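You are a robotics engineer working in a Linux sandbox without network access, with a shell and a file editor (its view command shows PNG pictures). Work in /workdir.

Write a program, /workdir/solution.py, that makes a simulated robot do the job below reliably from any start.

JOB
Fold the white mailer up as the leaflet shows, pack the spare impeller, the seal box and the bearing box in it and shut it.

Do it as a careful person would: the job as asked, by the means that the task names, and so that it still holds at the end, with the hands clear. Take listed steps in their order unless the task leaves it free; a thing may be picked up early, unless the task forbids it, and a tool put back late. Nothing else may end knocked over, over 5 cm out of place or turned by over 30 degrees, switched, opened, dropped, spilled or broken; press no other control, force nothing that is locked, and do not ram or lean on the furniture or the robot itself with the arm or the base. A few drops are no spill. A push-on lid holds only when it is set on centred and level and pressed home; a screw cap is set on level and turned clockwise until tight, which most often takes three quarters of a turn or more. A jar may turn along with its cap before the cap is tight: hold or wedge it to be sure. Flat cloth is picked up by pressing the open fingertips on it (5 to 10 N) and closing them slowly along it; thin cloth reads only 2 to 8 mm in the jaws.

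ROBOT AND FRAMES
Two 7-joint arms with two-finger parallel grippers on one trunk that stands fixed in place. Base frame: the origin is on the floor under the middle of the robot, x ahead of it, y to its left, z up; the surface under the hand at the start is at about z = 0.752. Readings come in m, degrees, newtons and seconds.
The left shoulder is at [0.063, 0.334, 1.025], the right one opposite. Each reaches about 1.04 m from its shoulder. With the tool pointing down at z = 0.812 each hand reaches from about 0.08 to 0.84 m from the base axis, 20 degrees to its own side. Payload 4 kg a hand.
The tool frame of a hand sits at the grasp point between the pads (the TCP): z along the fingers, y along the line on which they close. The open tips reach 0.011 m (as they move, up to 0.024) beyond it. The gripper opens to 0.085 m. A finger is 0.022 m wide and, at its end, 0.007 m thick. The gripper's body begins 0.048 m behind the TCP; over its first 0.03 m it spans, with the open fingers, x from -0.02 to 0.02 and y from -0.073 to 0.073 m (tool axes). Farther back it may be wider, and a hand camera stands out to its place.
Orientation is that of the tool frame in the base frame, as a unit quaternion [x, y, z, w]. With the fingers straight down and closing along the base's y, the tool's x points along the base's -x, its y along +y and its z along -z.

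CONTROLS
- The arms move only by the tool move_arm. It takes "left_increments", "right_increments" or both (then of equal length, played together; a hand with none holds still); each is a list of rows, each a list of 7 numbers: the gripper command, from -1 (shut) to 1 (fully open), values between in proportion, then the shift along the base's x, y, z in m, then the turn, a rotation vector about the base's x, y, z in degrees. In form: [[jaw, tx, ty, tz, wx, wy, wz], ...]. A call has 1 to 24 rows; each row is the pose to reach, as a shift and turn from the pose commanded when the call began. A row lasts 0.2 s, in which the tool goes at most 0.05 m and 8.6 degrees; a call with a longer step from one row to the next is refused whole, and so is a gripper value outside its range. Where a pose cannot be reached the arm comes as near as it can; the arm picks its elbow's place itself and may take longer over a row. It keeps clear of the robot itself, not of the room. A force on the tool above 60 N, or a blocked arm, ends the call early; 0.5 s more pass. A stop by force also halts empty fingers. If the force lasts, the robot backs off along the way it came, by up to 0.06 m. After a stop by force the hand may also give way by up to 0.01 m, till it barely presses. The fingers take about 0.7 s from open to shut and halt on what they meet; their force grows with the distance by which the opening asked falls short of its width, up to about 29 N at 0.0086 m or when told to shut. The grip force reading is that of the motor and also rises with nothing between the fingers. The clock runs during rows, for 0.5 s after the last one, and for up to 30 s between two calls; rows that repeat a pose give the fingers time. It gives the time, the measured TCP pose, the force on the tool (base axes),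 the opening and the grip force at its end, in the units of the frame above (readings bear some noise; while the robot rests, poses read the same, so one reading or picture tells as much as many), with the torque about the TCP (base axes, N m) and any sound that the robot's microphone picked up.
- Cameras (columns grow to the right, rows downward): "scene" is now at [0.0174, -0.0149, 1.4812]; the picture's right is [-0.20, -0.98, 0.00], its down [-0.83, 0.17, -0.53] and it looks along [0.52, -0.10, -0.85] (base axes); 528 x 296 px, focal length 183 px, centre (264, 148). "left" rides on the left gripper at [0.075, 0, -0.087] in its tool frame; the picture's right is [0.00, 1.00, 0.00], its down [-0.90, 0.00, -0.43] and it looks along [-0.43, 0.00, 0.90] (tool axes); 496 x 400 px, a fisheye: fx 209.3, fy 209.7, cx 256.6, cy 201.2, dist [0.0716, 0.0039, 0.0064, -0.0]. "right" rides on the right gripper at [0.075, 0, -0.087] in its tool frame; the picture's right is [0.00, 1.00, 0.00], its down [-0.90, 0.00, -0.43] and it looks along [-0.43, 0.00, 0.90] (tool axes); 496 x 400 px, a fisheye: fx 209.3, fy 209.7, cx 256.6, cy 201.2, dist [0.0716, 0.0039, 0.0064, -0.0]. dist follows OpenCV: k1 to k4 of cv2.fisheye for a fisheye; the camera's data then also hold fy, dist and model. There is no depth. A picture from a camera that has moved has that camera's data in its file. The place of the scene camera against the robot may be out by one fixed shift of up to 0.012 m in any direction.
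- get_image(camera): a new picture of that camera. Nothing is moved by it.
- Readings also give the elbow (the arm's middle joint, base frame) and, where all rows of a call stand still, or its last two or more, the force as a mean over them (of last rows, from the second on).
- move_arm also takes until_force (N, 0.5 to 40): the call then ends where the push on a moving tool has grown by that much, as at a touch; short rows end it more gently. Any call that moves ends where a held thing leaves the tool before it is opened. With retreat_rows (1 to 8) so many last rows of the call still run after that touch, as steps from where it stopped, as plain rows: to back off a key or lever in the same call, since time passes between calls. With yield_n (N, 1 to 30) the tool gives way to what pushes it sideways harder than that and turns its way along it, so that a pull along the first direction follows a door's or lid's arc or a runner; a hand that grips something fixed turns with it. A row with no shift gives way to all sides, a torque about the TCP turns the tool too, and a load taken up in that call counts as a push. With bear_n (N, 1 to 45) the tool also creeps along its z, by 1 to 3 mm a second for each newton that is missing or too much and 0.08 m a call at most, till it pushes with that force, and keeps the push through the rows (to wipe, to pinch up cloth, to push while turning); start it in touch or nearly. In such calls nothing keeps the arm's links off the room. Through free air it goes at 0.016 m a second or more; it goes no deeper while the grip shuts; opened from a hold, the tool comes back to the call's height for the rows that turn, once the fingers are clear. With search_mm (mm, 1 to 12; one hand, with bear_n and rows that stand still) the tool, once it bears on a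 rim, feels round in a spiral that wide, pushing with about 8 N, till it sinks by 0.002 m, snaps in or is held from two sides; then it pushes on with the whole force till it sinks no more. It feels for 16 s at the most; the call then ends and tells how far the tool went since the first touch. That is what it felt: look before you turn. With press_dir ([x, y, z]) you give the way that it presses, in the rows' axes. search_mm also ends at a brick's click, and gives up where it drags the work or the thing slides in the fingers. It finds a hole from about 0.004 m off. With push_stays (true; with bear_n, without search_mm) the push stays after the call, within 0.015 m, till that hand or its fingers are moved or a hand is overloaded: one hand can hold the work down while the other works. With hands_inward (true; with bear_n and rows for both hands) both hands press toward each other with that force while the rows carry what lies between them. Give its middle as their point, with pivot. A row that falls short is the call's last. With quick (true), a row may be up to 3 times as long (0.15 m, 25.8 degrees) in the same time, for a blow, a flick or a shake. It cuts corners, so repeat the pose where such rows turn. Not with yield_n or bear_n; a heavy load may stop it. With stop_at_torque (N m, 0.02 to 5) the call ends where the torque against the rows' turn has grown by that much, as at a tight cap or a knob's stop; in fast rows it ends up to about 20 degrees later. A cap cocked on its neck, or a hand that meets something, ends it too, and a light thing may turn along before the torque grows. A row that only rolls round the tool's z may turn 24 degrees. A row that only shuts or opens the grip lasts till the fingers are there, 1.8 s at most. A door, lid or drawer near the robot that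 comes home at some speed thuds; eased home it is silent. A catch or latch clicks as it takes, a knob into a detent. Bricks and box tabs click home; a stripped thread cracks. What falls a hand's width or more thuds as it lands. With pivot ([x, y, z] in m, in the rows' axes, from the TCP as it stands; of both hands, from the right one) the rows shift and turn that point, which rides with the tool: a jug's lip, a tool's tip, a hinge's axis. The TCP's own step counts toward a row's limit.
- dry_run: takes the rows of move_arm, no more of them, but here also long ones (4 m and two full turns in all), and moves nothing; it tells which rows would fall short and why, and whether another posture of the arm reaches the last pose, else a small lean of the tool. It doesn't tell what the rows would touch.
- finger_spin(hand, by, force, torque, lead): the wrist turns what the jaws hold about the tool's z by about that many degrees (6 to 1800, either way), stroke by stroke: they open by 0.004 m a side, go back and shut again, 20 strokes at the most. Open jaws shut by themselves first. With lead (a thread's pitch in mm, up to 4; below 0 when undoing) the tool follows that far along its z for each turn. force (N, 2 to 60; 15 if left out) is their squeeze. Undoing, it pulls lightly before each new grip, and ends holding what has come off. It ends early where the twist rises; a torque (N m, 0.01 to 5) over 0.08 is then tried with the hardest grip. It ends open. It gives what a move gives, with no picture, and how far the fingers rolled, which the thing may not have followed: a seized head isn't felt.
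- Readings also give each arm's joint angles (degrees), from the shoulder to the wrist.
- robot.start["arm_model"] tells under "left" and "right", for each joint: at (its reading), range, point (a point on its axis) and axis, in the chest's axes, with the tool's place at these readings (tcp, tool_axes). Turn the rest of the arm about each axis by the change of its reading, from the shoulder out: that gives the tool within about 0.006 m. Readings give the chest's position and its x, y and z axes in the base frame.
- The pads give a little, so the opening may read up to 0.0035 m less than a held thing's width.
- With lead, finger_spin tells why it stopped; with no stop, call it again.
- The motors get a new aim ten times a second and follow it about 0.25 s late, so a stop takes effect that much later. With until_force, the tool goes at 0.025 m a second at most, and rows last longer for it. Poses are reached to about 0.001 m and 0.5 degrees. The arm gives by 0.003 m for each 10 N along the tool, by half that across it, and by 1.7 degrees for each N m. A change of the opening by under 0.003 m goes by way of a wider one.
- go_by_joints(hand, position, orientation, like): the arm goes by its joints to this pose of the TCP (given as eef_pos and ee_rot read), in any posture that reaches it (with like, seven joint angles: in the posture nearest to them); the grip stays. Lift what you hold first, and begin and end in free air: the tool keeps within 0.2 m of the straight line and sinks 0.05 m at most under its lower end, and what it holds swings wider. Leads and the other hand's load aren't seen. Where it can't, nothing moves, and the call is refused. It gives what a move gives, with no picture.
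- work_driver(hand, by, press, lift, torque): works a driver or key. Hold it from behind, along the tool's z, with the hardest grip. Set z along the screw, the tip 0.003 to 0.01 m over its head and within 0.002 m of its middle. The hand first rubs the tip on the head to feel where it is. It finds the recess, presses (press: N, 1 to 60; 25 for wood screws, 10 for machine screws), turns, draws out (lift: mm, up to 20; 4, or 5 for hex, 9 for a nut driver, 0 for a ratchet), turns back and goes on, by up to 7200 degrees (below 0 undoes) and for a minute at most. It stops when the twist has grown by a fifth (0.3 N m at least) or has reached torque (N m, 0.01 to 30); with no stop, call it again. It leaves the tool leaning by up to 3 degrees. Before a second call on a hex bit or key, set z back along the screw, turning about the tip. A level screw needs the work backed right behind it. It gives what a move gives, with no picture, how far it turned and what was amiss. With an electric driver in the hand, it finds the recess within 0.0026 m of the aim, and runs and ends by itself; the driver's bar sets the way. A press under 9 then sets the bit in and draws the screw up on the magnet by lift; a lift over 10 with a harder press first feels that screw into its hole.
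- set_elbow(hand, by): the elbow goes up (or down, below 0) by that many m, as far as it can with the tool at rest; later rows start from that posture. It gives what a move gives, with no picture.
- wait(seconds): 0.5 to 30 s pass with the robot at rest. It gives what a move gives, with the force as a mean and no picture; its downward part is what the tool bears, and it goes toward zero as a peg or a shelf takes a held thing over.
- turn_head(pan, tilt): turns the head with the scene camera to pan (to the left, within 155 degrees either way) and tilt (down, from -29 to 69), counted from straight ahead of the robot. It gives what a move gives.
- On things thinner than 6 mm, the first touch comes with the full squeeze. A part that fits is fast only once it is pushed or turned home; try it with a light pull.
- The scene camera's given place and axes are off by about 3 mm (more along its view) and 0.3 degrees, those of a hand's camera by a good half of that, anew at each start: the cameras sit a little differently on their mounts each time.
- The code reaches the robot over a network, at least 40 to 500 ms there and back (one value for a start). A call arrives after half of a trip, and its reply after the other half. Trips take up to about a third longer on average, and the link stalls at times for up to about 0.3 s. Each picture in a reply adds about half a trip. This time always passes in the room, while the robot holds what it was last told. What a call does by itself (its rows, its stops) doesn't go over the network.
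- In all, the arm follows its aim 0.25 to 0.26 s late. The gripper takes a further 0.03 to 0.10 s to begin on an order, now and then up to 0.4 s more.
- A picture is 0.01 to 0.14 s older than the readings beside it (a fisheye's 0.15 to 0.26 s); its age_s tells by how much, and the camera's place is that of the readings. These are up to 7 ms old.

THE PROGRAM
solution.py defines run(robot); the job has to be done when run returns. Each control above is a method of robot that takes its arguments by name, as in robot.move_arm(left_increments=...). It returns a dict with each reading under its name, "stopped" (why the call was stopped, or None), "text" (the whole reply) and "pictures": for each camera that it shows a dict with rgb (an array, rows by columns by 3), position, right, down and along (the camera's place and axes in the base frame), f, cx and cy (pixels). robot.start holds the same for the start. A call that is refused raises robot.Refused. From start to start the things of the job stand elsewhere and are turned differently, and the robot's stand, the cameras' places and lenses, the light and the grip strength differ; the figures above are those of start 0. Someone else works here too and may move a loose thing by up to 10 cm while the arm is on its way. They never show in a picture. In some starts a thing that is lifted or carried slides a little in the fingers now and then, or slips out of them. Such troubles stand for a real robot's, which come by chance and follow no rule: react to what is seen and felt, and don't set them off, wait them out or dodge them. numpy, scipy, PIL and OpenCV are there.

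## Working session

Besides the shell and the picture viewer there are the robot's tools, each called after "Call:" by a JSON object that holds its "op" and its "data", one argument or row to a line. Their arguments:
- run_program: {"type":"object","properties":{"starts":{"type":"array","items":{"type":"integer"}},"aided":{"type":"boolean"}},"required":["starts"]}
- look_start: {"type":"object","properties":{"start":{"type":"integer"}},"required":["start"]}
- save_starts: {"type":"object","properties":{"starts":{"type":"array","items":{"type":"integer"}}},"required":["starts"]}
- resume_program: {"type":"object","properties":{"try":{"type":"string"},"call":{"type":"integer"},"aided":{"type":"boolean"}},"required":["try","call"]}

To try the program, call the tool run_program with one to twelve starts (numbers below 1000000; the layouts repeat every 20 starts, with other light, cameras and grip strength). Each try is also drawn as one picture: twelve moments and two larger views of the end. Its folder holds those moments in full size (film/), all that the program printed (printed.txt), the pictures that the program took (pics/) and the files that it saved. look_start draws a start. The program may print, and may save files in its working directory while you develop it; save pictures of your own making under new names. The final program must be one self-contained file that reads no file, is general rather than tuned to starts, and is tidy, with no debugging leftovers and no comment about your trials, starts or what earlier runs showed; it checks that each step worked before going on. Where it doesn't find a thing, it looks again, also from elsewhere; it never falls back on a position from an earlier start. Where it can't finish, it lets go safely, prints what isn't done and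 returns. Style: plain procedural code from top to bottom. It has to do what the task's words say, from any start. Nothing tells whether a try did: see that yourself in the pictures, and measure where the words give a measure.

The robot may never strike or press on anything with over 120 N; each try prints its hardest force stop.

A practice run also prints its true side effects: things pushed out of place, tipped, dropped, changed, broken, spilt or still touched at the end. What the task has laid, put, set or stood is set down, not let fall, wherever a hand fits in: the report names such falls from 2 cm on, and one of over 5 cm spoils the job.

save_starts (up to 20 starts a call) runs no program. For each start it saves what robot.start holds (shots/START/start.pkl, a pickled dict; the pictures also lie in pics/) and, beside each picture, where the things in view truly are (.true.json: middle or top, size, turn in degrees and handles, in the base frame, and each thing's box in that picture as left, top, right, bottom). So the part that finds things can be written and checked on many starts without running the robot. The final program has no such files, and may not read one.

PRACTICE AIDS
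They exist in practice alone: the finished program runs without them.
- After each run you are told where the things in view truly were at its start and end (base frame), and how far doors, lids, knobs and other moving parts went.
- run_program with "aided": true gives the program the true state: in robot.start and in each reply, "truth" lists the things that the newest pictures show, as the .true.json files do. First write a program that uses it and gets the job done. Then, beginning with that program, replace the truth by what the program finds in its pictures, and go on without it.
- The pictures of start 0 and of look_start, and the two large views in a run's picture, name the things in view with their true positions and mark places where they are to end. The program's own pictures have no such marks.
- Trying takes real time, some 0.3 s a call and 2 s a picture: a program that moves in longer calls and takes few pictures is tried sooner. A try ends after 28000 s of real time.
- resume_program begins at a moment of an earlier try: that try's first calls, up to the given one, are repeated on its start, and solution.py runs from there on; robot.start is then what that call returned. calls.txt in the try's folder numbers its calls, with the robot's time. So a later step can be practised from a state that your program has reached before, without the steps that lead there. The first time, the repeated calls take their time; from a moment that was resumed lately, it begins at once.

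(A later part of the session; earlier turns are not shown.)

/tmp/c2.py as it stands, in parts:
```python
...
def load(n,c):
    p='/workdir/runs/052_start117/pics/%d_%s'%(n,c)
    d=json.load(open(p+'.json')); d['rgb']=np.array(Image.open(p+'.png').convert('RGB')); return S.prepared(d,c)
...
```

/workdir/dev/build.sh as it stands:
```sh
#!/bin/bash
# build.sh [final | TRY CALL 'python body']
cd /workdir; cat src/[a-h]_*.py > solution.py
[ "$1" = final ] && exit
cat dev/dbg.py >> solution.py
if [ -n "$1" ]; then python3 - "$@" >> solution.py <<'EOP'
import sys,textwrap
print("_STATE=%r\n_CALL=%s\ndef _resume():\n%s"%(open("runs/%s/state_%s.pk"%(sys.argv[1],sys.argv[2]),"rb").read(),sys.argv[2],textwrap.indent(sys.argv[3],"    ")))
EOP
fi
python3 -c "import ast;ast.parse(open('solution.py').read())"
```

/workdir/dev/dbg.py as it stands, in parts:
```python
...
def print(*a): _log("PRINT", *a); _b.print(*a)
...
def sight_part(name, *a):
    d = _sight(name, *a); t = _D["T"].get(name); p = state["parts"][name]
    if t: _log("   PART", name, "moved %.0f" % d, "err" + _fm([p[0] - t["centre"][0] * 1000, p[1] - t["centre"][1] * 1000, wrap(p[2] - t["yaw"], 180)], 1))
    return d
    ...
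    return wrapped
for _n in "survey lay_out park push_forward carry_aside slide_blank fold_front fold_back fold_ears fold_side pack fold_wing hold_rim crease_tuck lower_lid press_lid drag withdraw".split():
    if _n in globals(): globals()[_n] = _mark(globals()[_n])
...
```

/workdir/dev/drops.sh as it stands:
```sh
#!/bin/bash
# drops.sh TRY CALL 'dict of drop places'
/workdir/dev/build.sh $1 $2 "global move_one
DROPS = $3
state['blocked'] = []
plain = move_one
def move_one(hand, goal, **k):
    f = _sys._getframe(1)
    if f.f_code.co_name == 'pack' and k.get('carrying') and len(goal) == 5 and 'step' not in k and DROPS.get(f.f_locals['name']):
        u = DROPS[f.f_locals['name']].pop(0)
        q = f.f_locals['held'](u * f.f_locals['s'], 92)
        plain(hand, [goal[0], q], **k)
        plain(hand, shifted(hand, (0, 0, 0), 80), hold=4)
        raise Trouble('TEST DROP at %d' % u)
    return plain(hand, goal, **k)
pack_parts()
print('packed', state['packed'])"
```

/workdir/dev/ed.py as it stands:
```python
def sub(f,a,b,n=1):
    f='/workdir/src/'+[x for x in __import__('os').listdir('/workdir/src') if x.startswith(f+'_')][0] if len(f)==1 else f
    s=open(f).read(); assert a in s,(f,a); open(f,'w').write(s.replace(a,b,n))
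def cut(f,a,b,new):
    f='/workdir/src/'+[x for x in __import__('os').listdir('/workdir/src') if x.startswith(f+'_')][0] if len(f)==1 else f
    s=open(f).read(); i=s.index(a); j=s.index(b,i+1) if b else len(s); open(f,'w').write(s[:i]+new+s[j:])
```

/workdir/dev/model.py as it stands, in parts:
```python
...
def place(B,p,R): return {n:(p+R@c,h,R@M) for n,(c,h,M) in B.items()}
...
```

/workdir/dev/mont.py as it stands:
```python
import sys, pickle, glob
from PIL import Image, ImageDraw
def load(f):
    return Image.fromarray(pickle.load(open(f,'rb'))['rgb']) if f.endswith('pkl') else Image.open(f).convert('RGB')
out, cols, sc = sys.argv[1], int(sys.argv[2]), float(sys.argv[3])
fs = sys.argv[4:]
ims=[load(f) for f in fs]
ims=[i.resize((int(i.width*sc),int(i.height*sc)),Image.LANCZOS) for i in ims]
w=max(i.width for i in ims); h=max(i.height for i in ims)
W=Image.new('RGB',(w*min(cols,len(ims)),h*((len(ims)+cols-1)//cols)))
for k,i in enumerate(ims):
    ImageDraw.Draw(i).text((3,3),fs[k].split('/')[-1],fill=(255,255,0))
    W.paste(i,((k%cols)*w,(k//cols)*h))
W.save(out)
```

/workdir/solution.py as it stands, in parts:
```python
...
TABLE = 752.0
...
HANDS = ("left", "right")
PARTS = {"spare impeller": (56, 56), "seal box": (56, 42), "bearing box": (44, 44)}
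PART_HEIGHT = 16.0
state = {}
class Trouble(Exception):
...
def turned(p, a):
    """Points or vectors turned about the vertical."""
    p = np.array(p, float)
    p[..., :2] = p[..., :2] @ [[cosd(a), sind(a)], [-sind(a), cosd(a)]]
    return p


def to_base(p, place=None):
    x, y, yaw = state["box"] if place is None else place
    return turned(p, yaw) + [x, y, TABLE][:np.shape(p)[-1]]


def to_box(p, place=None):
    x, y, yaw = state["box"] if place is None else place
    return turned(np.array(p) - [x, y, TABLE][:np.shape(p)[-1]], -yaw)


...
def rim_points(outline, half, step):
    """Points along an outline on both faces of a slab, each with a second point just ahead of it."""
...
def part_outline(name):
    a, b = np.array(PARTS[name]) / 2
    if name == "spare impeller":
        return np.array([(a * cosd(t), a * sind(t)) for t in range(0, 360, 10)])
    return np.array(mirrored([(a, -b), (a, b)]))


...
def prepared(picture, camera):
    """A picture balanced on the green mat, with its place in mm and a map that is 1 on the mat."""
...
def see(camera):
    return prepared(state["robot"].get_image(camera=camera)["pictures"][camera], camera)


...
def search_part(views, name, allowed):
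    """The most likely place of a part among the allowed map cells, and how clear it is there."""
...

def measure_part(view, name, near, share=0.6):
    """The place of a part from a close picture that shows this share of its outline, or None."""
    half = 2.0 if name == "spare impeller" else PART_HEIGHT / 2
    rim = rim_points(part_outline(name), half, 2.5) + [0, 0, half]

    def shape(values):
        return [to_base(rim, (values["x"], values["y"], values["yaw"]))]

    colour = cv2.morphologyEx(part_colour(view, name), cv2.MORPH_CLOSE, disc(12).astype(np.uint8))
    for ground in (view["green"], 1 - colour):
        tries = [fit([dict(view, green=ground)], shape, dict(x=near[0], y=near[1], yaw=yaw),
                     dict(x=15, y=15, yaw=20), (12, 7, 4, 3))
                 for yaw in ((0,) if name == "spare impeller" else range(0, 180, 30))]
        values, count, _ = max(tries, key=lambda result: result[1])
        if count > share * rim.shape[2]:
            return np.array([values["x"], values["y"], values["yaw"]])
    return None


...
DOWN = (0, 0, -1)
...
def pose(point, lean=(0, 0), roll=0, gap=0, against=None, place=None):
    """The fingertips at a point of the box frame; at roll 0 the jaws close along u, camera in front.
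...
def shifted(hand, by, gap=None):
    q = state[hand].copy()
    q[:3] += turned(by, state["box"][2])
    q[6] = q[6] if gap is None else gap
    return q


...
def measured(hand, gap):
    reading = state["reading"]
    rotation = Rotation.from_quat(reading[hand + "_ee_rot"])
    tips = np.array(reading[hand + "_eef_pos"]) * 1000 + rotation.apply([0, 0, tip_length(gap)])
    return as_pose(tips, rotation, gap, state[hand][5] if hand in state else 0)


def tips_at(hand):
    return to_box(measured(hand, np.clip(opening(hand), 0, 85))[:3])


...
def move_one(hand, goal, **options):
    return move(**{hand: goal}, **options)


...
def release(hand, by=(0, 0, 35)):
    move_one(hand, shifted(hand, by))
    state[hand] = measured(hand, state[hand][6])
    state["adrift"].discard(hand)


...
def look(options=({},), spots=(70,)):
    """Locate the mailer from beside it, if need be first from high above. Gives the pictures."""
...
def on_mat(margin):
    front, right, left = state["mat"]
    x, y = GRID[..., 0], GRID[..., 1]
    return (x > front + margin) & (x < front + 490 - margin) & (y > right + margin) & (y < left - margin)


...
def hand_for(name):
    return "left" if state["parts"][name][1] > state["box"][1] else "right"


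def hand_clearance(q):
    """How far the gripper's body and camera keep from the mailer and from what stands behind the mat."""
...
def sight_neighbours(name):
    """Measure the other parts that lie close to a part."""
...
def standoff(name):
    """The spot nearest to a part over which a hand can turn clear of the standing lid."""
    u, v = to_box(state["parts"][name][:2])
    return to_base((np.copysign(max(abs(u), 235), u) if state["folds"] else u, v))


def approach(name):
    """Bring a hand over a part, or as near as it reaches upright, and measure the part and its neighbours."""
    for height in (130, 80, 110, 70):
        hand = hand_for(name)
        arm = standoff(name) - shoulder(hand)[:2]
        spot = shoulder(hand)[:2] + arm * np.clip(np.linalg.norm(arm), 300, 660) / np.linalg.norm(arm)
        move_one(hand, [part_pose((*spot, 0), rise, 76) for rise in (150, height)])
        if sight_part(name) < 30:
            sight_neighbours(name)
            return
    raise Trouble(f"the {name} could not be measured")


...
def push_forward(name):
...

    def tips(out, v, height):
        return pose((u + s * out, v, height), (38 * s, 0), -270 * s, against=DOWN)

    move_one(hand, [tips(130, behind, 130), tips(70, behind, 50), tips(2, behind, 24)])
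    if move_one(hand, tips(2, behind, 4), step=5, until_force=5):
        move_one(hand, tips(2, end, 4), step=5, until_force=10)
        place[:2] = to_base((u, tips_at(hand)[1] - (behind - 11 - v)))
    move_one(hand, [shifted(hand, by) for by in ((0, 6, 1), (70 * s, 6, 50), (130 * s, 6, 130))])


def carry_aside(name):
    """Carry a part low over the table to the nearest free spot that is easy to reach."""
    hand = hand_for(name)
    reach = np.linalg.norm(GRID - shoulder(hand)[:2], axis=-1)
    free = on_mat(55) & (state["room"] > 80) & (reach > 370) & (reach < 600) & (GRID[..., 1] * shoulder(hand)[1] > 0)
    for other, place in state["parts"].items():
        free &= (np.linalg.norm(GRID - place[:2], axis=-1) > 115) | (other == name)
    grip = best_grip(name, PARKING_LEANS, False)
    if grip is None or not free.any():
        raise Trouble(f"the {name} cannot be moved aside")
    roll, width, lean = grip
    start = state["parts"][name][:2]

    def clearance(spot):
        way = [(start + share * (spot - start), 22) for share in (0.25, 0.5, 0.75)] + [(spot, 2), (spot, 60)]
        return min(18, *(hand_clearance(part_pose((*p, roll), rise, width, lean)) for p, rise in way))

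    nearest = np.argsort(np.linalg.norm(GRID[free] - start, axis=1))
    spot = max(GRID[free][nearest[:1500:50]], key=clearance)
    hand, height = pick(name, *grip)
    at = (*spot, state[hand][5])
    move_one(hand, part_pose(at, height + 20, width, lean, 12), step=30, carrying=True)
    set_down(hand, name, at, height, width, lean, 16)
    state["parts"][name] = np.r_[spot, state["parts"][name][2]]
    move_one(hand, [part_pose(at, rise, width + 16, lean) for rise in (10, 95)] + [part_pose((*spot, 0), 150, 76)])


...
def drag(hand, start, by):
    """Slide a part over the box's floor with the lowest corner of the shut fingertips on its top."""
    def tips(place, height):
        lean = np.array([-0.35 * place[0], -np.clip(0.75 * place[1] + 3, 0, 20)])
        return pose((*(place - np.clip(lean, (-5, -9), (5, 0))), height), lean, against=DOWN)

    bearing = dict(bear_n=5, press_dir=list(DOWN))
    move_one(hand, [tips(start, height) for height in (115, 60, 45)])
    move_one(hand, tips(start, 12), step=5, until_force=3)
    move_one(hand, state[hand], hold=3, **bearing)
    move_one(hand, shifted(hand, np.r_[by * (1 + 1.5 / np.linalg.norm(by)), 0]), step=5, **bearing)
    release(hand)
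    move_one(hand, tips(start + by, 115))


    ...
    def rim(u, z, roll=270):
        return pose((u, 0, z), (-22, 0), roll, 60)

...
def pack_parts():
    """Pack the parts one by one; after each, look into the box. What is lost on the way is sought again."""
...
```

Call:
{"op": "resume_program", "data": {
  "try": "060_start137",
  "call": 230,
  "aided": true
}}

```text
start 137: the program ran to its end; ended at 1161 s after 371 calls; force stops 0; side effects: none; picture: runs/064_start137/film.png
truly, at the start (base frame, m): white mailer middle [0.559, -0.032, 0.753], turned -120.0 degrees; spare impeller middle [0.512, 0.337, 0.76], turned -50.0 degrees; white mailer inside top [0.563, -0.034, 0.755], turned -120.0 degrees; seal box middle [0.563, -0.266, 0.76], turned -25.0 degrees; bearing box middle [0.612, -0.338, 0.76], turned 88.0 degrees; white mailer left front ear middle [0.539, 0.109, 0.753], turned to -0.0 degrees (shut 90.0, open 0.0); white mailer left wall top middle [0.644, 0.117, 0.753], turned to 0.0 degrees (shut 90.0, open 0.0); white mailer left outer wall middle [0.624, 0.082, 0.753], turned to -0.0 degrees (shut 90.0, open 0.0); white mailer left inner wall middle [0.664, 0.152, 0.753], turned to 0.0 degrees (shut 90.0, open 0.0); white mailer front wall middle [0.482, 0.011, 0.753], turned to -0.0 degrees (shut 90.0, open 0.0); white mailer right inner wall middle [0.455, -0.216, 0.753], turned to 0.0 degrees (shut 90.0, open 0.0); white mailer left back ear middle [0.691, 0.023, 0.753], turned to 0.0 degrees (shut 90.0, open 0.0); white mailer right wall top middle [0.475, -0.182, 0.753], turned to 0.0 degrees (shut 90.0, open 0.0); white mailer right outer wall middle [0.495, -0.146, 0.753], turned to -0.0 degrees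 (shut 90.0, open 0.0); white mailer right back ear middle [0.58, -0.174, 0.753], turned to 0.0 degrees (shut 90.0, open 0.0); white mailer right front ear middle [0.428, -0.087, 0.753], turned to -0.0 degrees (shut 90.0, open 0.0)
truly, at the end (base frame, m): white mailer middle [0.541, 0.013, 0.753], turned -91.0 degrees; spare impeller middle [0.562, 0.062, 0.763], turned -118.0 degrees; white mailer inside top [0.545, 0.013, 0.755], turned -91.0 degrees; seal box middle [0.518, -0.034, 0.763], turned -93.0 degrees; bearing box middle [0.56, -0.109, 0.76], turned 89.0 degrees; white mailer right lid wing middle [0.603, -0.098, 0.877], turned to -0.3 degrees (shut 90.0, open 0.0); white mailer left lid wing middle [0.609, 0.121, 0.877], turned to -0.0 degrees (shut 90.0, open 0.0); white mailer right wall top middle [0.539, -0.077, 0.828], turned to 92.5 degrees (shut 90.0, open 0.0); white mailer left inner wall middle [0.546, 0.225, 0.754], turned to -0.0 degrees (shut 90.0, open 0.0); white mailer left wall top middle [0.545, 0.185, 0.754], turned to 0.1 degrees (shut 90.0, open 0.0); white mailer right back ear middle [0.571, -0.078, 0.792], turned to 89.4 degrees (shut 90.0, open 0.0); white mailer left back ear middle [0.576, 0.103, 0.792], turned to 88.0 degrees (shut 90.0, open 0.0); white mailer right outer wall middle [0.539, -0.08, 0.791], turned to 89.6 degrees (shut 90.0, open 0.0); white mailer right inner wall middle [0.539, -0.073, 0.792], turned to 86.9 degrees (shut 90.0, open 0.0); white mailer left outer wall middle [0.544, 0.144, 0.754], turned to 0.4 degrees (shut 90.0, open 0.0); white mailer tuck flap middle [0.616, 0.011, 0.961], turned to 0.9 degrees (shut 90.0, open 0.0)
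truly, parts that move: white mailer left front ear turns from 90 (shut) to 0 (open) degrees: -0 at the start, -27.9 to 154 on the way, 87.5 at the end; white mailer left wall top turns from 90 (shut) to 0 (open) degrees: 0 at the start, -0.2 to 1.3 on the way, 0.1 at the end; white mailer left outer wall turns from 90 (shut) to 0 (open) degrees: -0 at the start, -2.2 to 7.8 on the way, 0.4 at the end; white mailer left inner wall turns from 90 (shut) to 0 (open) degrees: 0 at the start, -0.1 to 0.6 on the way, -0 at the end; white mailer front wall turns from 90 (shut) to 0 (open) degrees: -0 at the start, -2.5 to 146.8 on the way, 90.1 at the end; white mailer right inner wall turns from 90 (shut) to 0 (open) degrees: 0 at the start, 0 to 111.3 on the way, 86.9 at the end; white mailer left back ear turns from 90 (shut) to 0 (open) degrees: 0 at the start, -26.6 to 154.7 on the way, 88 at the end; white mailer right wall top turns from 90 (shut) to 0 (open) degrees: 0 at the start, 0 to 93.6 on the way, 92.5 at the end
looking again, because TEST DROP at 128
looking again, because the spare impeller cannot be moved aside
looking again, because TEST DROP at 126
looking again, because TEST DROP at 108
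looking again, because TEST DROP at 120
looking again, because the bearing box cannot be moved aside
looking again, because the bearing box cannot be moved aside
looking again, because the bearing box cannot be moved aside
```

```bash
cd /workdir && L=runs/064_start137/log.txt; grep "^==\|PRINT\|CRASH\|push_forward\|sea=\|bea=\|imp=\|mai=" $L | sed 's/\(@[0-9]*\).*/\1/; s/STOP stopped in row [0-9]* ([a-z]* hand): /STOP /; s/ [lr][a-z][a-z]=[-0-9]*//g' | grep "^== p\|^== c\|^== drag\|PRINT\|CRASH\|push_f\|move_one" | cut -c1-135 | head -70
```

```text
== pack('spare impeller',) @230
PRINT looking again, because TEST DROP at 128
== pack('spare impeller',) @261
== park('spare impeller',) @264
== push_forward('spare impeller',) @267
#268 544s push_forward:915  L(-246,49,135)F(0,0,1)g21.3
#269 548s push_forward:915  L(-121,62,30)F(-1,0,-0)
#270 550s push_forward:916  L(-122,63,29)F(-1,0,1) | STOP the force on the tool changed by as much as was asked; the commanded pose now
#271 552s push_forward:919  L(-253,69,160)F(-0,-0,-0)
== carry_aside('spare impeller',) @275
PRINT looking again, because the spare impeller cannot be moved aside
== pack('spare impeller',) @292
== park('spare impeller',) @295
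== push_forward('spare impeller',) @298
#299 604s push_forward:915  L(-245,48,135)F(1,1,0)g20.4
#300 608s push_forward:915  L(-123,62,33)F(0,-0,1)
#301 610s push_forward:916  L(-123,61,11)F(-0,-0,-0)
#302 614s push_forward:917  L(-123,-16,11)F(1,-1,0) | imp=(-119,-53,11)y11
#303 617s push_forward:919  L(-250,-9,140)F(0,0,-1)
== carry_aside('spare impeller',) @307
== pack('seal box',) @348
PRINT looking again, because TEST DROP at 126
== pack('seal box',) @379
== park('seal box',) @382
== push_forward('seal box',) @385
#386 766s push_forward:915  R(249,8,136)F(-0,0,0)g21.2
#387 770s push_forward:915  R(126,17,31)F(0,0,1)
#388 772s push_forward:916  R(126,18,12)F(-0,-0,-0)
#389 774s push_forward:917  R(127,-22,11)F(0,-0,0) | sea=(124,-53,8)y169
#390 777s push_forward:919  R(256,-17,139)F(-1,1,-1)
== carry_aside('seal box',) @394
PRINT looking again, because TEST DROP at 108
== pack('seal box',) @436
== park('seal box',) @439
== carry_aside('seal box',) @442
== pack('bearing box',) @483
PRINT looking again, because TEST DROP at 120
== pack('bearing box',) @514
== park('bearing box',) @517
== push_forward('bearing box',) @520
#521 1002s push_forward:915  R(245,53,134)F(-1,-0,0)g21.3
#522 1006s push_forward:915  R(121,65,32)F(-0,0,-0)
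#523 1008s push_forward:916  R(122,65,30)F(0,1,2) | imp=(-49,19,11)y-27 STOP the force on the tool changed by as much as was asked; the
#524 1010s push_forward:919  R(249,71,157)F(0,0,1)
== carry_aside('bearing box',) @528
PRINT looking again, because the bearing box cannot be moved aside
== pack('bearing box',) @545
== park('bearing box',) @548
== push_forward('bearing box',) @551
#552 1062s push_forward:915  R(245,54,135)F(-0,0,-0)g21.1
#553 1066s push_forward:915  R(119,65,31)F(1,0,2) | sea=(48,-24,11)y-1t180 imp=(-50,19,11)y-27 mai=(-1,-1,1)y0
#554 1067s push_forward:916  R(119,65,31)F(1,0,2) | STOP the force on the tool changed by as much as was asked; the commanded pose now 
#555 1070s push_forward:919  R(249,69,159)F(0,0,-0)
== carry_aside('bearing box',) @559
PRINT looking again, because the bearing box cannot be moved aside
== pack('bearing box',) @576
== park('bearing box',) @579
== push_forward('bearing box',) @582
#583 1121s push_forward:915  R(245,53,135)F(-0,-1,0)g20.1
#584 1125s push_forward:915  R(122,63,32)F(-0,-1,0)
#585 1127s push_forward:916  R(123,65,28)F(1,-0,-1) | sea=(48,-23,11)y-1t180 imp=(-50,19,11)y-27 mai=(0,-0,2)y-0 STOP the force on the 
#586 1130s push_forward:919  R(250,71,159)F(0,0,0) | sea=(48,-22,11)y-1t180 imp=(-50,19,11)y-26 mai=(0,-0,1)y1
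== carry_aside('bearing box',) @590
PRINT looking again, because the bearing box cannot be moved aside
CRASH run:1656 | _resume:1680 | pack_parts:1510 Trouble('not all parts could be packed')
```

```bash
cd /workdir && cat > /tmp/p.py <<'EOF'
import sys; sys.path.insert(0,'/workdir/dev')
from ed import *
cut('f','    def tips(out, v, height):','def carry_aside','''    def tips(out, v, height):
        return pose((u + s * out, v, height), (43 * s, 0), -270 * s, against=DOWN)

    move_one(hand, [tips(130, behind, 130), tips(60, behind, 30), tips(45, behind, 10), tips(30, behind, 4)])
    if move_one(hand, tips(3, behind, 4), step=5, until_force=6):
        move_one(hand, tips(3, end, 4), step=5, until_force=10)
        place[:2] = to_base((u, tips_at(hand)[1] - (behind - 11 - v)))
    move_one(hand, [shifted(hand, by) for by in ((0, 6, 1), (50 * s, 6, 10), (130 * s, 6, 130))])


''')
EOF
python3 /tmp/p.py; grep -H "^== pack('spare" runs/05[0-7]*/log.txt runs/049*/log.txt | cut -c1-80 | head -8; dev/drops.sh 059_start137 260 '{"seal box":[122],"bearing box":[120,104]}'; python3 - <<'EOF'
s=open('/workdir/solution.py').read()
s=s.replace("    pack_parts()\n    print('packed'","    for h in HANDS: state[h] = measured(h, 0)\n    state['parts'].pop('seal box'); look()\n    pack_parts()\n    print('packed'")
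open('/workdir/solution.py','w').write(s)
EOF
cat > dev/dsum.sh <<'EOF'
#!/bin/bash
cd /workdir; grep "^==\|PRINT\|CRASH\|push_forward\|mai=" runs/$1_*/log.txt | sed 's/\(@[0-9]*\).*/\1/; s/STOP stopped in row [0-9]* ([a-z]* hand): /STOP /; s/ [lr][a-z][a-z]=[-0-9]*//g' | grep "^== p\|^== c\|^== drag\|PRINT\|CRASH\|push_f" | cut -c1-125 | head -${2:-60}
EOF
chmod +x dev/dsum.sh
```

```text
runs/050_start33/log.txt:== pack('spare impeller',) @198 fw=90 lbe=89 lfe=90 liw
runs/050_start33/log.txt:== pack('spare impeller',) @226 fw=90 lbe=89 lfe=90 liw
runs/050_start42/log.txt:== pack('spare impeller',) @204 bw=83 fw=90 lbe=90 lfe=
runs/050_start49/log.txt:== pack('spare impeller',) @218 fw=90 lbe=89 lfe=90 liw
runs/050_start52/log.txt:== pack('spare impeller',) @198 fw=90 lfe=90 liw=90 low
runs/050_start57/log.txt:== pack('spare impeller',) @226 fw=90 lbe=89 lfe=90 liw
runs/053_start115/log.txt:== pack('spare impeller',) @212 bw=85 fw=90 lbe=89 lfe
runs/053_start117/log.txt:== pack('spare impeller',) @211 fw=90 lbe=89 lfe=90 li
```

Call:
{"op": "resume_program", "data": {
  "try": "059_start137",
  "call": 260,
  "aided": true
}}

```text
start 137: the program ran to its end; ended at 1008 s after 274 calls; force stops 0; side effects: none; picture: runs/065_start137/film.png
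truly, at the start (base frame, m): white mailer middle [0.559, -0.032, 0.753], turned -120.0 degrees; spare impeller middle [0.512, 0.337, 0.76], turned -50.0 degrees; white mailer inside top [0.563, -0.034, 0.755], turned -120.0 degrees; seal box middle [0.563, -0.266, 0.76], turned -25.0 degrees; bearing box middle [0.612, -0.338, 0.76], turned 88.0 degrees; white mailer left front ear middle [0.539, 0.109, 0.753], turned to -0.0 degrees (shut 90.0, open 0.0); white mailer left wall top middle [0.644, 0.117, 0.753], turned to 0.0 degrees (shut 90.0, open 0.0); white mailer left outer wall middle [0.624, 0.082, 0.753], turned to -0.0 degrees (shut 90.0, open 0.0); white mailer left inner wall middle [0.664, 0.152, 0.753], turned to 0.0 degrees (shut 90.0, open 0.0); white mailer front wall middle [0.482, 0.011, 0.753], turned to -0.0 degrees (shut 90.0, open 0.0); white mailer right inner wall middle [0.455, -0.216, 0.753], turned to 0.0 degrees (shut 90.0, open 0.0); white mailer left back ear middle [0.691, 0.023, 0.753], turned to 0.0 degrees (shut 90.0, open 0.0); white mailer right wall top middle [0.475, -0.182, 0.753], turned to 0.0 degrees (shut 90.0, open 0.0); white mailer right outer wall middle [0.495, -0.146, 0.753], turned to -0.0 degrees (shut 90.0, open 0.0); white mailer right back ear middle [0.58, -0.174, 0.753], turned to 0.0 degrees (shut 90.0, open 0.0); white mailer right front ear middle [0.428, -0.087, 0.753], turned to -0.0 degrees (shut 90.0, open 0.0)
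truly, at the end (base frame, m): white mailer middle [0.53, 0.001, 0.753], turned -93.0 degrees; spare impeller middle [0.554, 0.049, 0.763], turned -89.0 degrees; white mailer inside top [0.534, 0.001, 0.755], turned -93.0 degrees; seal box middle [0.506, -0.046, 0.763], turned -95.0 degrees; bearing box middle [0.555, -0.019, 0.763], turned -93.0 degrees; white mailer right lid wing middle [0.587, -0.112, 0.877], turned to 1.2 degrees (shut 90.0, open 0.0); white mailer left lid wing middle [0.601, 0.107, 0.877], turned to 0.6 degrees (shut 90.0, open 0.0); white mailer right wall top middle [0.525, -0.089, 0.829], turned to 89.9 degrees (shut 90.0, open 0.0); white mailer left wall top middle [0.536, 0.091, 0.828], turned to 91.5 degrees (shut 90.0, open 0.0); white mailer right back ear middle [0.557, -0.091, 0.792], turned to 89.5 degrees (shut 90.0, open 0.0); white mailer left back ear middle [0.568, 0.089, 0.792], turned to 89.4 degrees (shut 90.0, open 0.0); white mailer right outer wall middle [0.525, -0.092, 0.791], turned to 89.6 degrees (shut 90.0, open 0.0); white mailer left outer wall middle [0.536, 0.095, 0.791], turned to 89.6 degrees (shut 90.0, open 0.0); white mailer right inner wall middle [0.525, -0.085, 0.792], turned to 89.6 degrees (shut 90.0, open 0.0); white mailer left inner wall middle [0.536, 0.088, 0.792], turned to 88.0 degrees (shut 90.0, open 0.0); white mailer tuck flap middle [0.602, -0.003, 0.961], turned to 1.0 degrees (shut 90.0, open 0.0)
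truly, parts that move: white mailer left front ear turns from 90 (shut) to 0 (open) degrees: -0 at the start, -0 to 89.5 on the way, 89.5 at the end; white mailer left wall top turns from 90 (shut) to 0 (open) degrees: 0 at the start, 0 to 91.5 on the way, 91.5 at the end; white mailer left outer wall turns from 90 (shut) to 0 (open) degrees: -0 at the start, -0 to 89.6 on the way, 89.6 at the end; white mailer left inner wall turns from 90 (shut) to 0 (open) degrees: 0 at the start, 0 to 88 on the way, 88 at the end; white mailer front wall turns from 90 (shut) to 0 (open) degrees: -0 at the start, -0 to 89.8 on the way, 89.8 at the end; white mailer right inner wall turns from 90 (shut) to 0 (open) degrees: 0 at the start, 0 to 89.6 on the way, 89.6 at the end; white mailer left back ear turns from 90 (shut) to 0 (open) degrees: 0 at the start, 0 to 89.4 on the way, 89.4 at the end; white mailer right wall top turns from 90 (shut) to 0 (open) degrees: 0 at the start, 0 to 90 on the way, 89.9 at the end
looking again, because stopped in row 17 (right hand): the held thing left the tool; the commanded pose is now the measured one
looking again, because TEST DROP at 122
looking again, because TEST DROP at 120
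looking again, because TEST DROP at 104
packed {'bearing box', 'spare impeller', 'seal box'}
```

```bash
cd /workdir && dev/dsum.sh 065
```

```text
== pack('seal box',) @271
== park('seal box',) @274
== carry_aside('seal box',) @277
PRINT looking again, because stopped in row 17 (right hand): the held thing left the tool; the commanded pose is now the meas
== pack('seal box',) @317
PRINT looking again, because TEST DROP at 122
== pack('seal box',) @348
== park('seal box',) @351
== carry_aside('seal box',) @354
== pack('bearing box',) @395
PRINT looking again, because TEST DROP at 120
== pack('bearing box',) @426
== park('bearing box',) @429
== push_forward('bearing box',) @432
#433 809s push_forward:915  R(244,54,135)F(-0,0,-0)g20.9
#434 813s push_forward:915  R(148,64,11)F(-0,-1,0)
#435 815s push_forward:916  R(121,65,11)F(1,1,-0)
#436 820s push_forward:917  R(121,-21,12)F(1,0,-1) | bea=(117,-53,8)y168 sea=(49,-25,11)y-2t180 mai=(0,-3,1)y-1
#437 822s push_forward:919  R(251,-15,142)F(0,-0,-0)
== carry_aside('bearing box',) @441
PRINT looking again, because TEST DROP at 104
== pack('bearing box',) @483
== park('bearing box',) @486
== push_forward('bearing box',) @489
#490 918s push_forward:915  R(254,56,136)F(-1,-0,-0)g20.9
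#491 922s push_forward:915  R(162,67,10)F(1,-0,-0)
#492 924s push_forward:916  R(133,65,10)F(0,-0,-0)
#493 928s push_forward:917  R(134,-21,12)F(1,1,1) | bea=(122,-48,8)y-24t180 sea=(49,-24,11)y-2t180 imp=(-49,19,11)y4 mai=(0,-
#494 930s push_forward:919  R(265,-15,140)F(0,-0,-0)
== carry_aside('bearing box',) @498
PRINT packed {'bearing box', 'spare impeller', 'seal box'}
```

```bash
cd /workdir && dev/drops.sh 050_start42 204 '{"spare impeller":[126,102],"seal box":[100,112],"bearing box":[96]}'
```

```text
(no output)
```

Call:
{"op": "resume_program", "data": {
  "try": "050_start42",
  "call": 204,
  "aided": true
}}

```text
start 42: the program ran to its end; ended at 834 s after 316 calls; force stops 0; side effects: none; picture: runs/066_start42/film.png
truly, at the start (base frame, m): white mailer middle [0.362, -0.067, 0.753], turned -66.0 degrees; spare impeller middle [0.325, 0.27, 0.76], turned 41.0 degrees; white mailer inside top [0.366, -0.066, 0.755], turned -66.0 degrees; seal box middle [0.332, -0.424, 0.76], turned 99.0 degrees; bearing box middle [0.429, -0.382, 0.76], turned 76.0 degrees; white mailer left back ear middle [0.397, 0.071, 0.753], turned to 0.0 degrees (shut 90.0, open 0.0); white mailer left outer wall middle [0.309, 0.052, 0.753], turned to -0.0 degrees (shut 90.0, open 0.0); white mailer back wall middle [0.444, -0.031, 0.753], turned to -0.0 degrees (shut 90.0, open 0.0); white mailer left wall top middle [0.293, 0.09, 0.753], turned to 0.0 degrees (shut 90.0, open 0.0); white mailer left lid wing middle [0.478, 0.104, 0.753], turned to 0.0 degrees (shut 90.0, open 0.0); white mailer left front ear middle [0.237, 0.0, 0.753], turned to -0.0 degrees (shut 90.0, open 0.0); white mailer lid middle [0.524, 0.004, 0.753],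 turned to -0.0 degrees (shut 90.0, open 0.0); white mailer front wall middle [0.281, -0.103, 0.753], turned to -0.0 degrees (shut 90.0, open 0.0); white mailer left inner wall middle [0.276, 0.126, 0.753], turned to 0.0 degrees (shut 90.0, open 0.0); white mailer right back ear middle [0.488, -0.135, 0.753], turned to 0.0 degrees (shut 90.0, open 0.0); white mailer right outer wall middle [0.415, -0.187, 0.753], turned to -0.0 degrees (shut 90.0, open 0.0)
truly, at the end (base frame, m): white mailer middle [0.397, 0.001, 0.753], turned -89.0 degrees; spare impeller middle [0.415, 0.046, 0.763], turned 107.0 degrees; white mailer inside top [0.401, 0.001, 0.755], turned -89.0 degrees; seal box middle [0.329, -0.121, 0.773], turned 1.0 degrees; bearing box middle [0.429, -0.382, 0.76], turned 76.0 degrees; white mailer right lid wing middle [0.464, -0.107, 0.877], turned to 1.2 degrees (shut 90.0, open 0.0); white mailer left lid wing middle [0.46, 0.112, 0.877], turned to 0.7 degrees (shut 90.0, open 0.0); white mailer left wall top middle [0.395, 0.092, 0.828], turned to 91.9 degrees (shut 90.0, open 0.0); white mailer right wall top middle [0.399, -0.089, 0.828], turned to 91.3 degrees (shut 90.0, open 0.0); white mailer right back ear middle [0.432, -0.088, 0.792], turned to 89.4 degrees (shut 90.0, open 0.0); white mailer left back ear middle [0.427, 0.092, 0.792], turned to 89.4 degrees (shut 90.0, open 0.0); white mailer left outer wall middle [0.395, 0.095, 0.791], turned to 89.6 degrees (shut 90.0, open 0.0); white mailer right outer wall middle [0.399, -0.092, 0.791], turned to 89.6 degrees (shut 90.0, open 0.0); white mailer right inner wall middle [0.399, -0.085, 0.792], turned to 88.1 degrees (shut 90.0, open 0.0); white mailer left inner wall middle [0.395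, 0.088, 0.792], turned to 87.5 degrees (shut 90.0, open 0.0); white mailer tuck flap middle [0.472, 0.003, 0.961], turned to 1.0 degrees (shut 90.0, open 0.0)
truly, parts that move: white mailer left back ear turns from 90 (shut) to 0 (open) degrees: 0 at the start, -26.1 to 155.2 on the way, 89.4 at the end; white mailer left outer wall turns from 90 (shut) to 0 (open) degrees: -0 at the start, -0.1 to 90.4 on the way, 89.6 at the end; white mailer back wall turns from 90 (shut) to 0 (open) degrees: -0 at the start, -0 to 147.2 on the way, 84 at the end; white mailer left wall top turns from 90 (shut) to 0 (open) degrees: 0 at the start, 0 to 92.8 on the way, 91.9 at the end; white mailer left lid wing turns from 90 (shut) to 0 (open) degrees: 0 at the start, 0 to 0.9 on the way, 0.7 at the end; white mailer left front ear turns from 90 (shut) to 0 (open) degrees: -0 at the start, -21.6 to 157.1 on the way, 89.5 at the end; white mailer lid turns from 90 (shut) to 0 (open) degrees: -0 at the start, -1.1 to 8 on the way, -1.1 at the end; white mailer front wall turns from 90 (shut) to 0 (open) degrees: -0 at the start, -0 to 144.4 on the way, 90 at the end
looking again, because TEST DROP at 126
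looking again, because TEST DROP at 102
looking again, because TEST DROP at 100
looking again, because the seal box is not in the fingers
looking again, because TEST DROP at 112
looking again, because the seal box could not be measured
looking again, because the seal box could not be measured
looking again, because the seal box could not be measured
looking again, because the seal box could not be measured
```

```bash
cd /workdir && dev/dsum.sh 066 | grep -v "push_forward:91[59]"; grep -A6 "TEST DROP" runs/066*/log.txt | grep -o "\(sea\|bea\|imp\)=[^ ]*" | head -20 | tr '\n' ' '
```

```text
== pack('spare impeller',) @204
PRINT looking again, because TEST DROP at 126
== pack('spare impeller',) @235
== park('spare impeller',) @238
== push_forward('spare impeller',) @241
#244 461s push_forward:916  L(-130,65,11)F(-0,-0,0)
#245 464s push_forward:917  L(-132,-14,12)F(-0,3,4) | imp=(-125,-46,8)y99
== carry_aside('spare impeller',) @250
PRINT looking again, because TEST DROP at 102
== pack('spare impeller',) @292
== drag @323
== pack('seal box',) @332
PRINT looking again, because TEST DROP at 100
== pack('seal box',) @363
== park('seal box',) @366
== carry_aside('seal box',) @369
PRINT looking again, because the seal box is not in the fingers
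== pack('seal box',) @395
PRINT looking again, because TEST DROP at 112
== pack('seal box',) @426
PRINT looking again, because the seal box could not be measured
== pack('seal box',) @451
PRINT looking again, because the seal box could not be measured
== pack('seal box',) @476
PRINT looking again, because the seal box could not be measured
== pack('seal box',) @501
PRINT looking again, because the seal box could not be measured
CRASH run:1656 | _resume:1680 | pack_parts:1510 Trouble('not all parts could be packed')
```

```bash
cd /workdir && sed -n '/^def outline_matches/,/^def flap_angle/p' src/c_vision.py | head -40; ls runs/066_start42/*sightpart*.pkl | tail -4; python3 dev/mont.py /tmp/m3.png 2 1.0 $(ls runs/066_start42/*sightpart*.pkl | tail -4 | head -2); grep -n "^== pack('seal" runs/066_start42/log.txt | cut -c1-40; grep -B2 -A3 "not in the fingers" runs/066_start42/log.txt | cut -c1-120 | head; grep -o "sea=[^ ]*" runs/066_start42/log.txt | uniq | tr '\n' ' '
```

```text
def outline_matches(view, slabs, reach, mount):
    """Pair the points on a shape's silhouette with the nearest steps to green in the picture.

    Gives for each pair the point's index and face, the outward normal and the pixel of the
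    step, and the number of silhouette points that have the mat beside them.
    """
    cover = np.zeros(view["green"].shape, np.uint8)
    pixels = [project(view, slab, mount) for slab in slabs]
    for slab in pixels:
        for share in (0, 0.33, 0.67, 1):
            face = slab[0, 0] + share * (slab[0, 1] - slab[0, 0])
            cv2.fillPoly(cover, [np.int32(np.clip(face, -2000, 2000) * 16)], 1, shift=4)
    points, ahead = np.concatenate(pixels, axis=2)
    normal = (ahead[0] - points[0])[:, ::-1] * [1, -1]
    normal /= np.linalg.norm(normal, axis=1, keepdims=True) + 1e-9
    index, normal = np.tile(np.arange(len(normal)), 2), np.vstack([normal, -normal])
    face = np.argmax((points[:, index] * normal).sum(-1), axis=0)
    at = points[face, index]
    beyond = sample(cover, at[:, None] + normal[:, None] * np.array([[2.5], [5.0]]))
    inside = (at > 8).all(1) & (at < np.array(cover.shape[::-1]) - 8).all(1)
    keep = inside & (beyond.max(1) == 0) & (sample(cover, (at - 2.5 * normal)[:, None])[:, 0] > 0)
    index, face, normal, at = index[keep], face[keep], normal[keep], at[keep]
    if len(index) == 0:
        return index, face, normal, at, 0
    steps = np.arange(-reach - 3, reach + 3.1, 0.5)
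    profile = sample(view["green"], at[:, None] + normal[:, None] * steps[:, None])
    kernel = np.float32([[-1, -2, -3, -4, -4, -3, 0, 3, 4, 4, 3, 2, 1]]) / 17
    rise = cv2.filter2D(profile, -1, kernel)
    crest = (rise > 0.35) & (rise >= cv2.dilate(rise, np.ones((1, 3))))
    best = 6 + np.argmax((crest * (rise + 1 - 0.4 * np.abs(steps) / reach))[:, 6:-6], axis=1)
    before, peak, after = (rise[np.arange(len(best)), best + k] for k in (-1, 0, 1))
    shift = steps[best] + 0.5 * np.clip((after - before) / (2 * (2 * peak - before - after) + 1e-6), -1, 1)
    good = crest[np.arange(len(best)), best]
    found = at + normal * shift[:, None]
    return index[good], face[good], normal[good], found[good], int((profile.max(1) > 0.6).sum())


def fit(views, shape, guess, spread, reaches=(14, 9, 6, 4, 3, 3)):
    """Fit the values named in spread (their uncertainty) so that a shape's silhouette meets the pictures.

runs/066_start42/097_sightpart_right.pkl
runs/066_start42/098_sightpart_right.pkl
runs/066_start42/099_sightpart_right.pkl
runs/066_start42/100_sightpart_right.pkl
156:== pack('seal box',) @332 bw=84 llw=
194:== pack('seal box',) @363 bw=84 llw=
235:== pack('seal box',) @395 bw=84 llw=
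273:== pack('seal box',) @426 bw=84 llw=
306:== pack('seal box',) @451 bw=84 llw=
339:== pack('seal box',) @476 bw=84 llw=
372:== pack('seal box',) @501 bw=84 llw=
#376 665s pick:874  R(152,-21,24)F(-0,-0,0)g42.2 | sea=(152,-21,28)y2t180
#377 667s carry_aside:943  R(305,114,25)F(-1,-0,-0)g34.1 | sea=(294,105,8)y2t180
PRINT looking again, because the seal box is not in the fingers
== withdraw() @377 bw=84 llw=1 lwt=92 lid=-1 rbe=89 rfe=90 riw=88 rlw=1 row=90 rwt=91 tf=1 lbe=89 low=90 lfe=90 liw=88 f
#378 668s withdraw:1431 wait
#379 669s withdraw:1447  R(305,115,26)F(0,-0,0)g30.0 STOP stopped in row 1 (right hand): the held thing left the tool; t
sea=(424,-80,8)y-173 sea=(423,-78,17)y-172 sea=(424,-78,27)y-172 sea=(227,-22,25)y180 sea=(102,-21,99)y180 sea=(152,-21,8)y1t180 sea=(151,-20,8)y2t180 sea=(152,-20,17)y2t180 sea=(152,-21,28)y2t180 sea=(294,105,8)y2t180 sea=(293,103,9)y1t180 sea=(294,104,19)y1t180 sea=(293,103,29)y1t180 sea=(225,-25,29)y0t180 sea=(113,-24,102)y0t180 sea=(120,-73,21)y89t90 
```

View /tmp/m3.png

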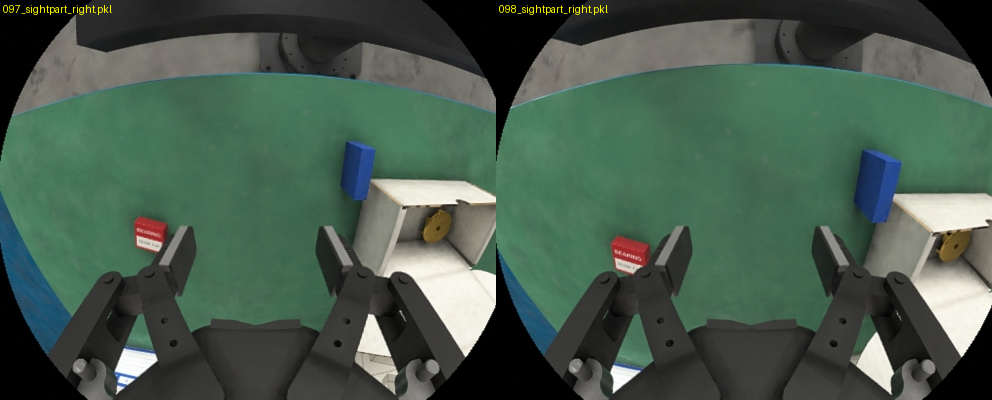

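```bash
cd /workdir && cat > /tmp/p.py <<'EOF'
import sys; sys.path.insert(0,'/workdir/dev')
from ed import *
sub('c','''def measure_part(view, name, near, share=0.6):
    """The place of a part from a close picture that shows this share of its outline, or None."""
''','''def measure_part(view, name, near, share=0.6, axes=(0, 1, 2)):
    """The place of a part from a close picture that shows this share of its outline, or None.

    Of its length, width and thickness, the last one named in axes is taken to be upright.
    """
''')
sub('c','''    rim = rim_points(part_outline(name), half, 2.5) + [0, 0, half]
''','''    rim = rim_points(part_outline(name), half, 2.5)[..., axes]
    rim[..., 2] -= rim[..., 2].min()
''')
sub('f','def approach(name):','''def rub(hand, depth, by):
    """Lower the shut fingertips onto a part's top, draw them along with a light push and lift them."""
    bearing = dict(bear_n=5, press_dir=list(DOWN))
    move_one(hand, shifted(hand, (0, 0, -depth)), step=5, until_force=3)
    move_one(hand, state[hand], hold=3, **bearing)
    move_one(hand, shifted(hand, np.r_[by, 0]), step=5, **bearing)
    release(hand)


def lay_flat(name):
    """If a part stands on its edge, tip it over, away from the mailer."""
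    hand = hand_for(name)
    view = see(hand)
    for upright in (1, 0):
        place = measure_part(view, name, state["parts"][name], axes=(1 - upright, 2, upright))
        if place is not None:
            break
    else:
        return
    spot, top = to_box(place[:2]), PARTS[name][upright]
    s = np.sign(spot[0])
    away = turned((0, 1), place[2] - state["box"][2])
    away *= np.sign(away @ (s, -spot[1] / 200))
    poses = [pose((*(spot - np.clip(lean, (-5, -9), (5, 9))), top + 12), lean, against=DOWN)
             for lean in ((20 * s, 0), (35 * s, 0), (35 * s, -30), (35 * s, 30))]
    q = max(poses, key=lambda q: min(25, hand_clearance(q)))
    move_one(hand, [np.r_[standoff(name), TABLE + 110, q[3:]], q])
    rub(hand, 17, 24 * away)
    state["parts"][name][:2] = to_base(spot + away * (top + PART_HEIGHT) / 2)
    move_one(hand, np.r_[standoff(name), TABLE + 110, q[3:]])


def approach(name):''')
sub('f','''        if sight_part(name) < 30:
            sight_neighbours(name)
            return
''','''        moved = sight_part(name)
        if moved < 30:
            sight_neighbours(name)
            return
        if moved == np.inf and state["folds"] and name != "spare impeller":
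            lay_flat(name)
''')
cut('f','''    bearing = dict(bear_n=5, press_dir=list(DOWN))
    move_one(hand, [tips(start''','    move_one(hand, tips(start + by, 115))','''    move_one(hand, [tips(start, height) for height in (115, 60, 45)])
    rub(hand, 33, by * (1 + 1.5 / np.linalg.norm(by)))
''')
EOF
python3 /tmp/p.py; sed -i 's/lay_out park push_forward/lay_out park lay_flat push_forward/' dev/dbg.py; dev/build.sh final; awk 'length>120' src/*.py; python3 - <<'EOF'
import sys,pickle,glob,numpy as np
sys.path.insert(0,'/workdir')
import solution as S
for f in sorted(glob.glob('/workdir/runs/066_start42/*sightpart_right.pkl'))[-22:-12]:
    p=pickle.load(open(f,'rb')); S.state.update(p["state"]); v=S.prepared(p,"right")
    n="seal box"; sc,near=S.search_part([v],n,S.on_mat(0))
    t=[t for t in p["truth"] if t["name"]==n]
    print(f[-24:-20],t and (t[0]["centre"],t[0]["yaw"]),[None if r is None else r.round().tolist() for r in (S.measure_part(v,n,near,axes=a) for a in ((0,1,2),(0,2,1),(1,2,0)))])
EOF
dev/build.sh 066_start42 426 'state["parts"].pop("seal box"); look(); pack_parts(); print("packed", state["packed"])'
```

```text
/046 ([0.381, -0.151, 0.76], -88.0) [[382.0, -151.0, 92.0], None, None]
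/048 ([0.381, -0.151, 0.76], -88.0) [[381.0, -152.0, 92.0], None, None]
/050 ([0.381, -0.151, 0.76], -88.0) [[382.0, -151.0, 92.0], None, None]
/057 ([0.51, -0.29, 0.76], -87.0) [[511.0, -290.0, 93.0], None, None]
/059 ([0.51, -0.29, 0.76], -87.0) [[512.0, -289.0, 93.0], None, None]
/060 ([0.51, -0.289, 0.761], -87.0) [[511.0, -290.0, 92.0], None, None]
/067 ([0.329, -0.121, 0.773], 1.0) [None, [329.0, -122.0, -2.0], None]
/068 ([0.329, -0.121, 0.773], 1.0) [None, [329.0, -122.0, 178.0], None]
/069 ([0.329, -0.121, 0.773], 1.0) [None, [328.0, -123.0, 177.0], None]
/070 ([0.329, -0.121, 0.773], 1.0) [None, [329.0, -121.0, -1.0], None]
```

Call:
{"op": "resume_program", "data": {
  "try": "066_start42",
  "call": 426,
  "aided": true
}}

```text
start 42: the program ran to its end; ended at 865 s after 82 calls; force stops 0; side effects: none; picture: runs/067_start42/film.png
truly, at the start (base frame, m): white mailer middle [0.362, -0.067, 0.753], turned -66.0 degrees; spare impeller middle [0.325, 0.27, 0.76], turned 41.0 degrees; white mailer inside top [0.366, -0.066, 0.755], turned -66.0 degrees; seal box middle [0.332, -0.424, 0.76], turned 99.0 degrees; bearing box middle [0.429, -0.382, 0.76], turned 76.0 degrees; white mailer left back ear middle [0.397, 0.071, 0.753], turned to 0.0 degrees (shut 90.0, open 0.0); white mailer left outer wall middle [0.309, 0.052, 0.753], turned to -0.0 degrees (shut 90.0, open 0.0); white mailer back wall middle [0.444, -0.031, 0.753], turned to -0.0 degrees (shut 90.0, open 0.0); white mailer left wall top middle [0.293, 0.09, 0.753], turned to 0.0 degrees (shut 90.0, open 0.0); white mailer left lid wing middle [0.478, 0.104, 0.753], turned to 0.0 degrees (shut 90.0, open 0.0); white mailer left front ear middle [0.237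, 0.0, 0.753], turned to -0.0 degrees (shut 90.0, open 0.0); white mailer lid middle [0.524, 0.004, 0.753], turned to -0.0 degrees (shut 90.0, open 0.0); white mailer front wall middle [0.281, -0.103, 0.753], turned to -0.0 degrees (shut 90.0, open 0.0); white mailer left inner wall middle [0.276, 0.126, 0.753], turned to 0.0 degrees (shut 90.0, open 0.0); white mailer right back ear middle [0.488, -0.135, 0.753], turned to 0.0 degrees (shut 90.0, open 0.0); white mailer right outer wall middle [0.415, -0.187, 0.753], turned to -0.0 degrees (shut 90.0, open 0.0)
truly, at the end (base frame, m): white mailer middle [0.397, -0.001, 0.753], turned -88.0 degrees; spare impeller middle [0.418, 0.044, 0.763], turned 84.0 degrees; white mailer inside top [0.401, -0.001, 0.755], turned -88.0 degrees; seal box middle [0.378, -0.051, 0.763], turned 92.0 degrees; bearing box middle [0.424, -0.02, 0.763], turned -178.0 degrees; white mailer right lid wing middle [0.465, -0.108, 0.877], turned to 1.2 degrees (shut 90.0, open 0.0); white mailer left lid wing middle [0.456, 0.111, 0.877], turned to 0.7 degrees (shut 90.0, open 0.0); white mailer right wall top middle [0.4, -0.091, 0.828], turned to 91.3 degrees (shut 90.0, open 0.0); white mailer left wall top middle [0.393, 0.089, 0.828], turned to 91.9 degrees (shut 90.0, open 0.0); white mailer right back ear middle [0.433, -0.09, 0.792], turned to 89.4 degrees (shut 90.0, open 0.0); white mailer left back ear middle [0.425, 0.09, 0.792], turned to 89.4 degrees (shut 90.0, open 0.0); white mailer right outer wall middle [0.4, -0.095, 0.791], turned to 89.6 degrees (shut 90.0, open 0.0); white mailer left outer wall middle [0.393, 0.092, 0.791], turned to 89.6 degrees (shut 90.0, open 0.0); white mailer right inner wall middle [0.4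, -0.088, 0.792], turned to 88.2 degrees (shut 90.0, open 0.0); white mailer left inner wall middle [0.393, 0.085, 0.792], turned to 87.6 degrees (shut 90.0, open 0.0); white mailer tuck flap middle [0.47, 0.002, 0.961], turned to 1.0 degrees (shut 90.0, open 0.0)
truly, parts that move: white mailer left back ear turns from 90 (shut) to 0 (open) degrees: 0 at the start, 0 to 89.4 on the way, 89.4 at the end; white mailer left outer wall turns from 90 (shut) to 0 (open) degrees: -0 at the start, -0 to 89.6 on the way, 89.6 at the end; white mailer back wall turns from 90 (shut) to 0 (open) degrees: -0 at the start, -0 to 84 on the way, 84 at the end; white mailer left wall top turns from 90 (shut) to 0 (open) degrees: 0 at the start, 0 to 92 on the way, 91.9 at the end; white mailer left lid wing turns from 90 (shut) to 0 (open) degrees: 0 at the start, 0 to 0.7 on the way, 0.7 at the end; white mailer left front ear turns from 90 (shut) to 0 (open) degrees: -0 at the start, -0 to 89.5 on the way, 89.5 at the end; white mailer lid turns from 90 (shut) to 0 (open) degrees: -0 at the start, -0.3 to 0.6 on the way, -0.3 at the end; white mailer front wall turns from 90 (shut) to 0 (open) degrees: -0 at the start, -0 to 90 on the way, 90 at the end
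packed {'spare impeller', 'seal box', 'bearing box'}
```

```bash
cd /workdir && dev/dsum.sh 067 | grep -v "push_forward:9"; grep -A9 "== lay_flat" runs/067*/log.txt | cut -c1-110 | head -24; grep -o "sea=[^ ]*" runs/067*/log.txt | uniq | head -8 | tr '\n' ' '
```

```text
== pack('seal box',) @437
== drag @466
== pack('bearing box',) @475
== drag @499
PRINT packed {'spare impeller', 'seal box', 'bearing box'}
sea=(292,76,8)y86t180 sea=(292,73,8)y85t180 sea=(292,72,17)y85t180 sea=(291,74,28)y85t180 sea=(226,-22,28)y180t180 sea=(13,-21,37)y180t180 sea=(14,-22,11)y180t180 sea=(49,-22,11)y180t180 
```

```bash
cd /workdir && dev/build.sh 059_start137 260 'state["blocked"] = []
for h in HANDS: state[h] = measured(h, 0)
state["parts"].pop("seal box"); look(); find_parts(["seal box"]); park("seal box")
for name, spot in (("seal box", (135, -20)), ("bearing box", (150, 25))):
    approach(name); roll, width, lean = best_grip(name, (-42,), True); hand, h = pick(name, roll, width, lean)
    here = state[hand][:2].copy(); far = to_base((290, -20)); at = (*to_base(spot), -270)
    move_one(hand, [part_pose((*here, roll), 70, width, -42, 12), part_pose((*far, -270), 90, width, 0, 12), part_pose((*far, -270), 40, width, 48, 12), part_pose(at, 22, width, 48, 12)])
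    move_one(hand, part_pose(at, 6, width, 48, 12), step=5, until_force=4)
    move_one(hand, shifted(hand, (0, 0, 0), width + 20), hold=4)
    move_one(hand, [shifted(hand, (70, 0, 15)), shifted(hand, (140, 0, 120)), lookout(1)])
    state["carried"] = None; print("STOOD", name)
    state["parts"].pop(name); look(); find_parts([name]); pack(name); state["parts"].pop(name); look()
print("packed", tidy_inside(-1))'
```

```text
(no output)
```

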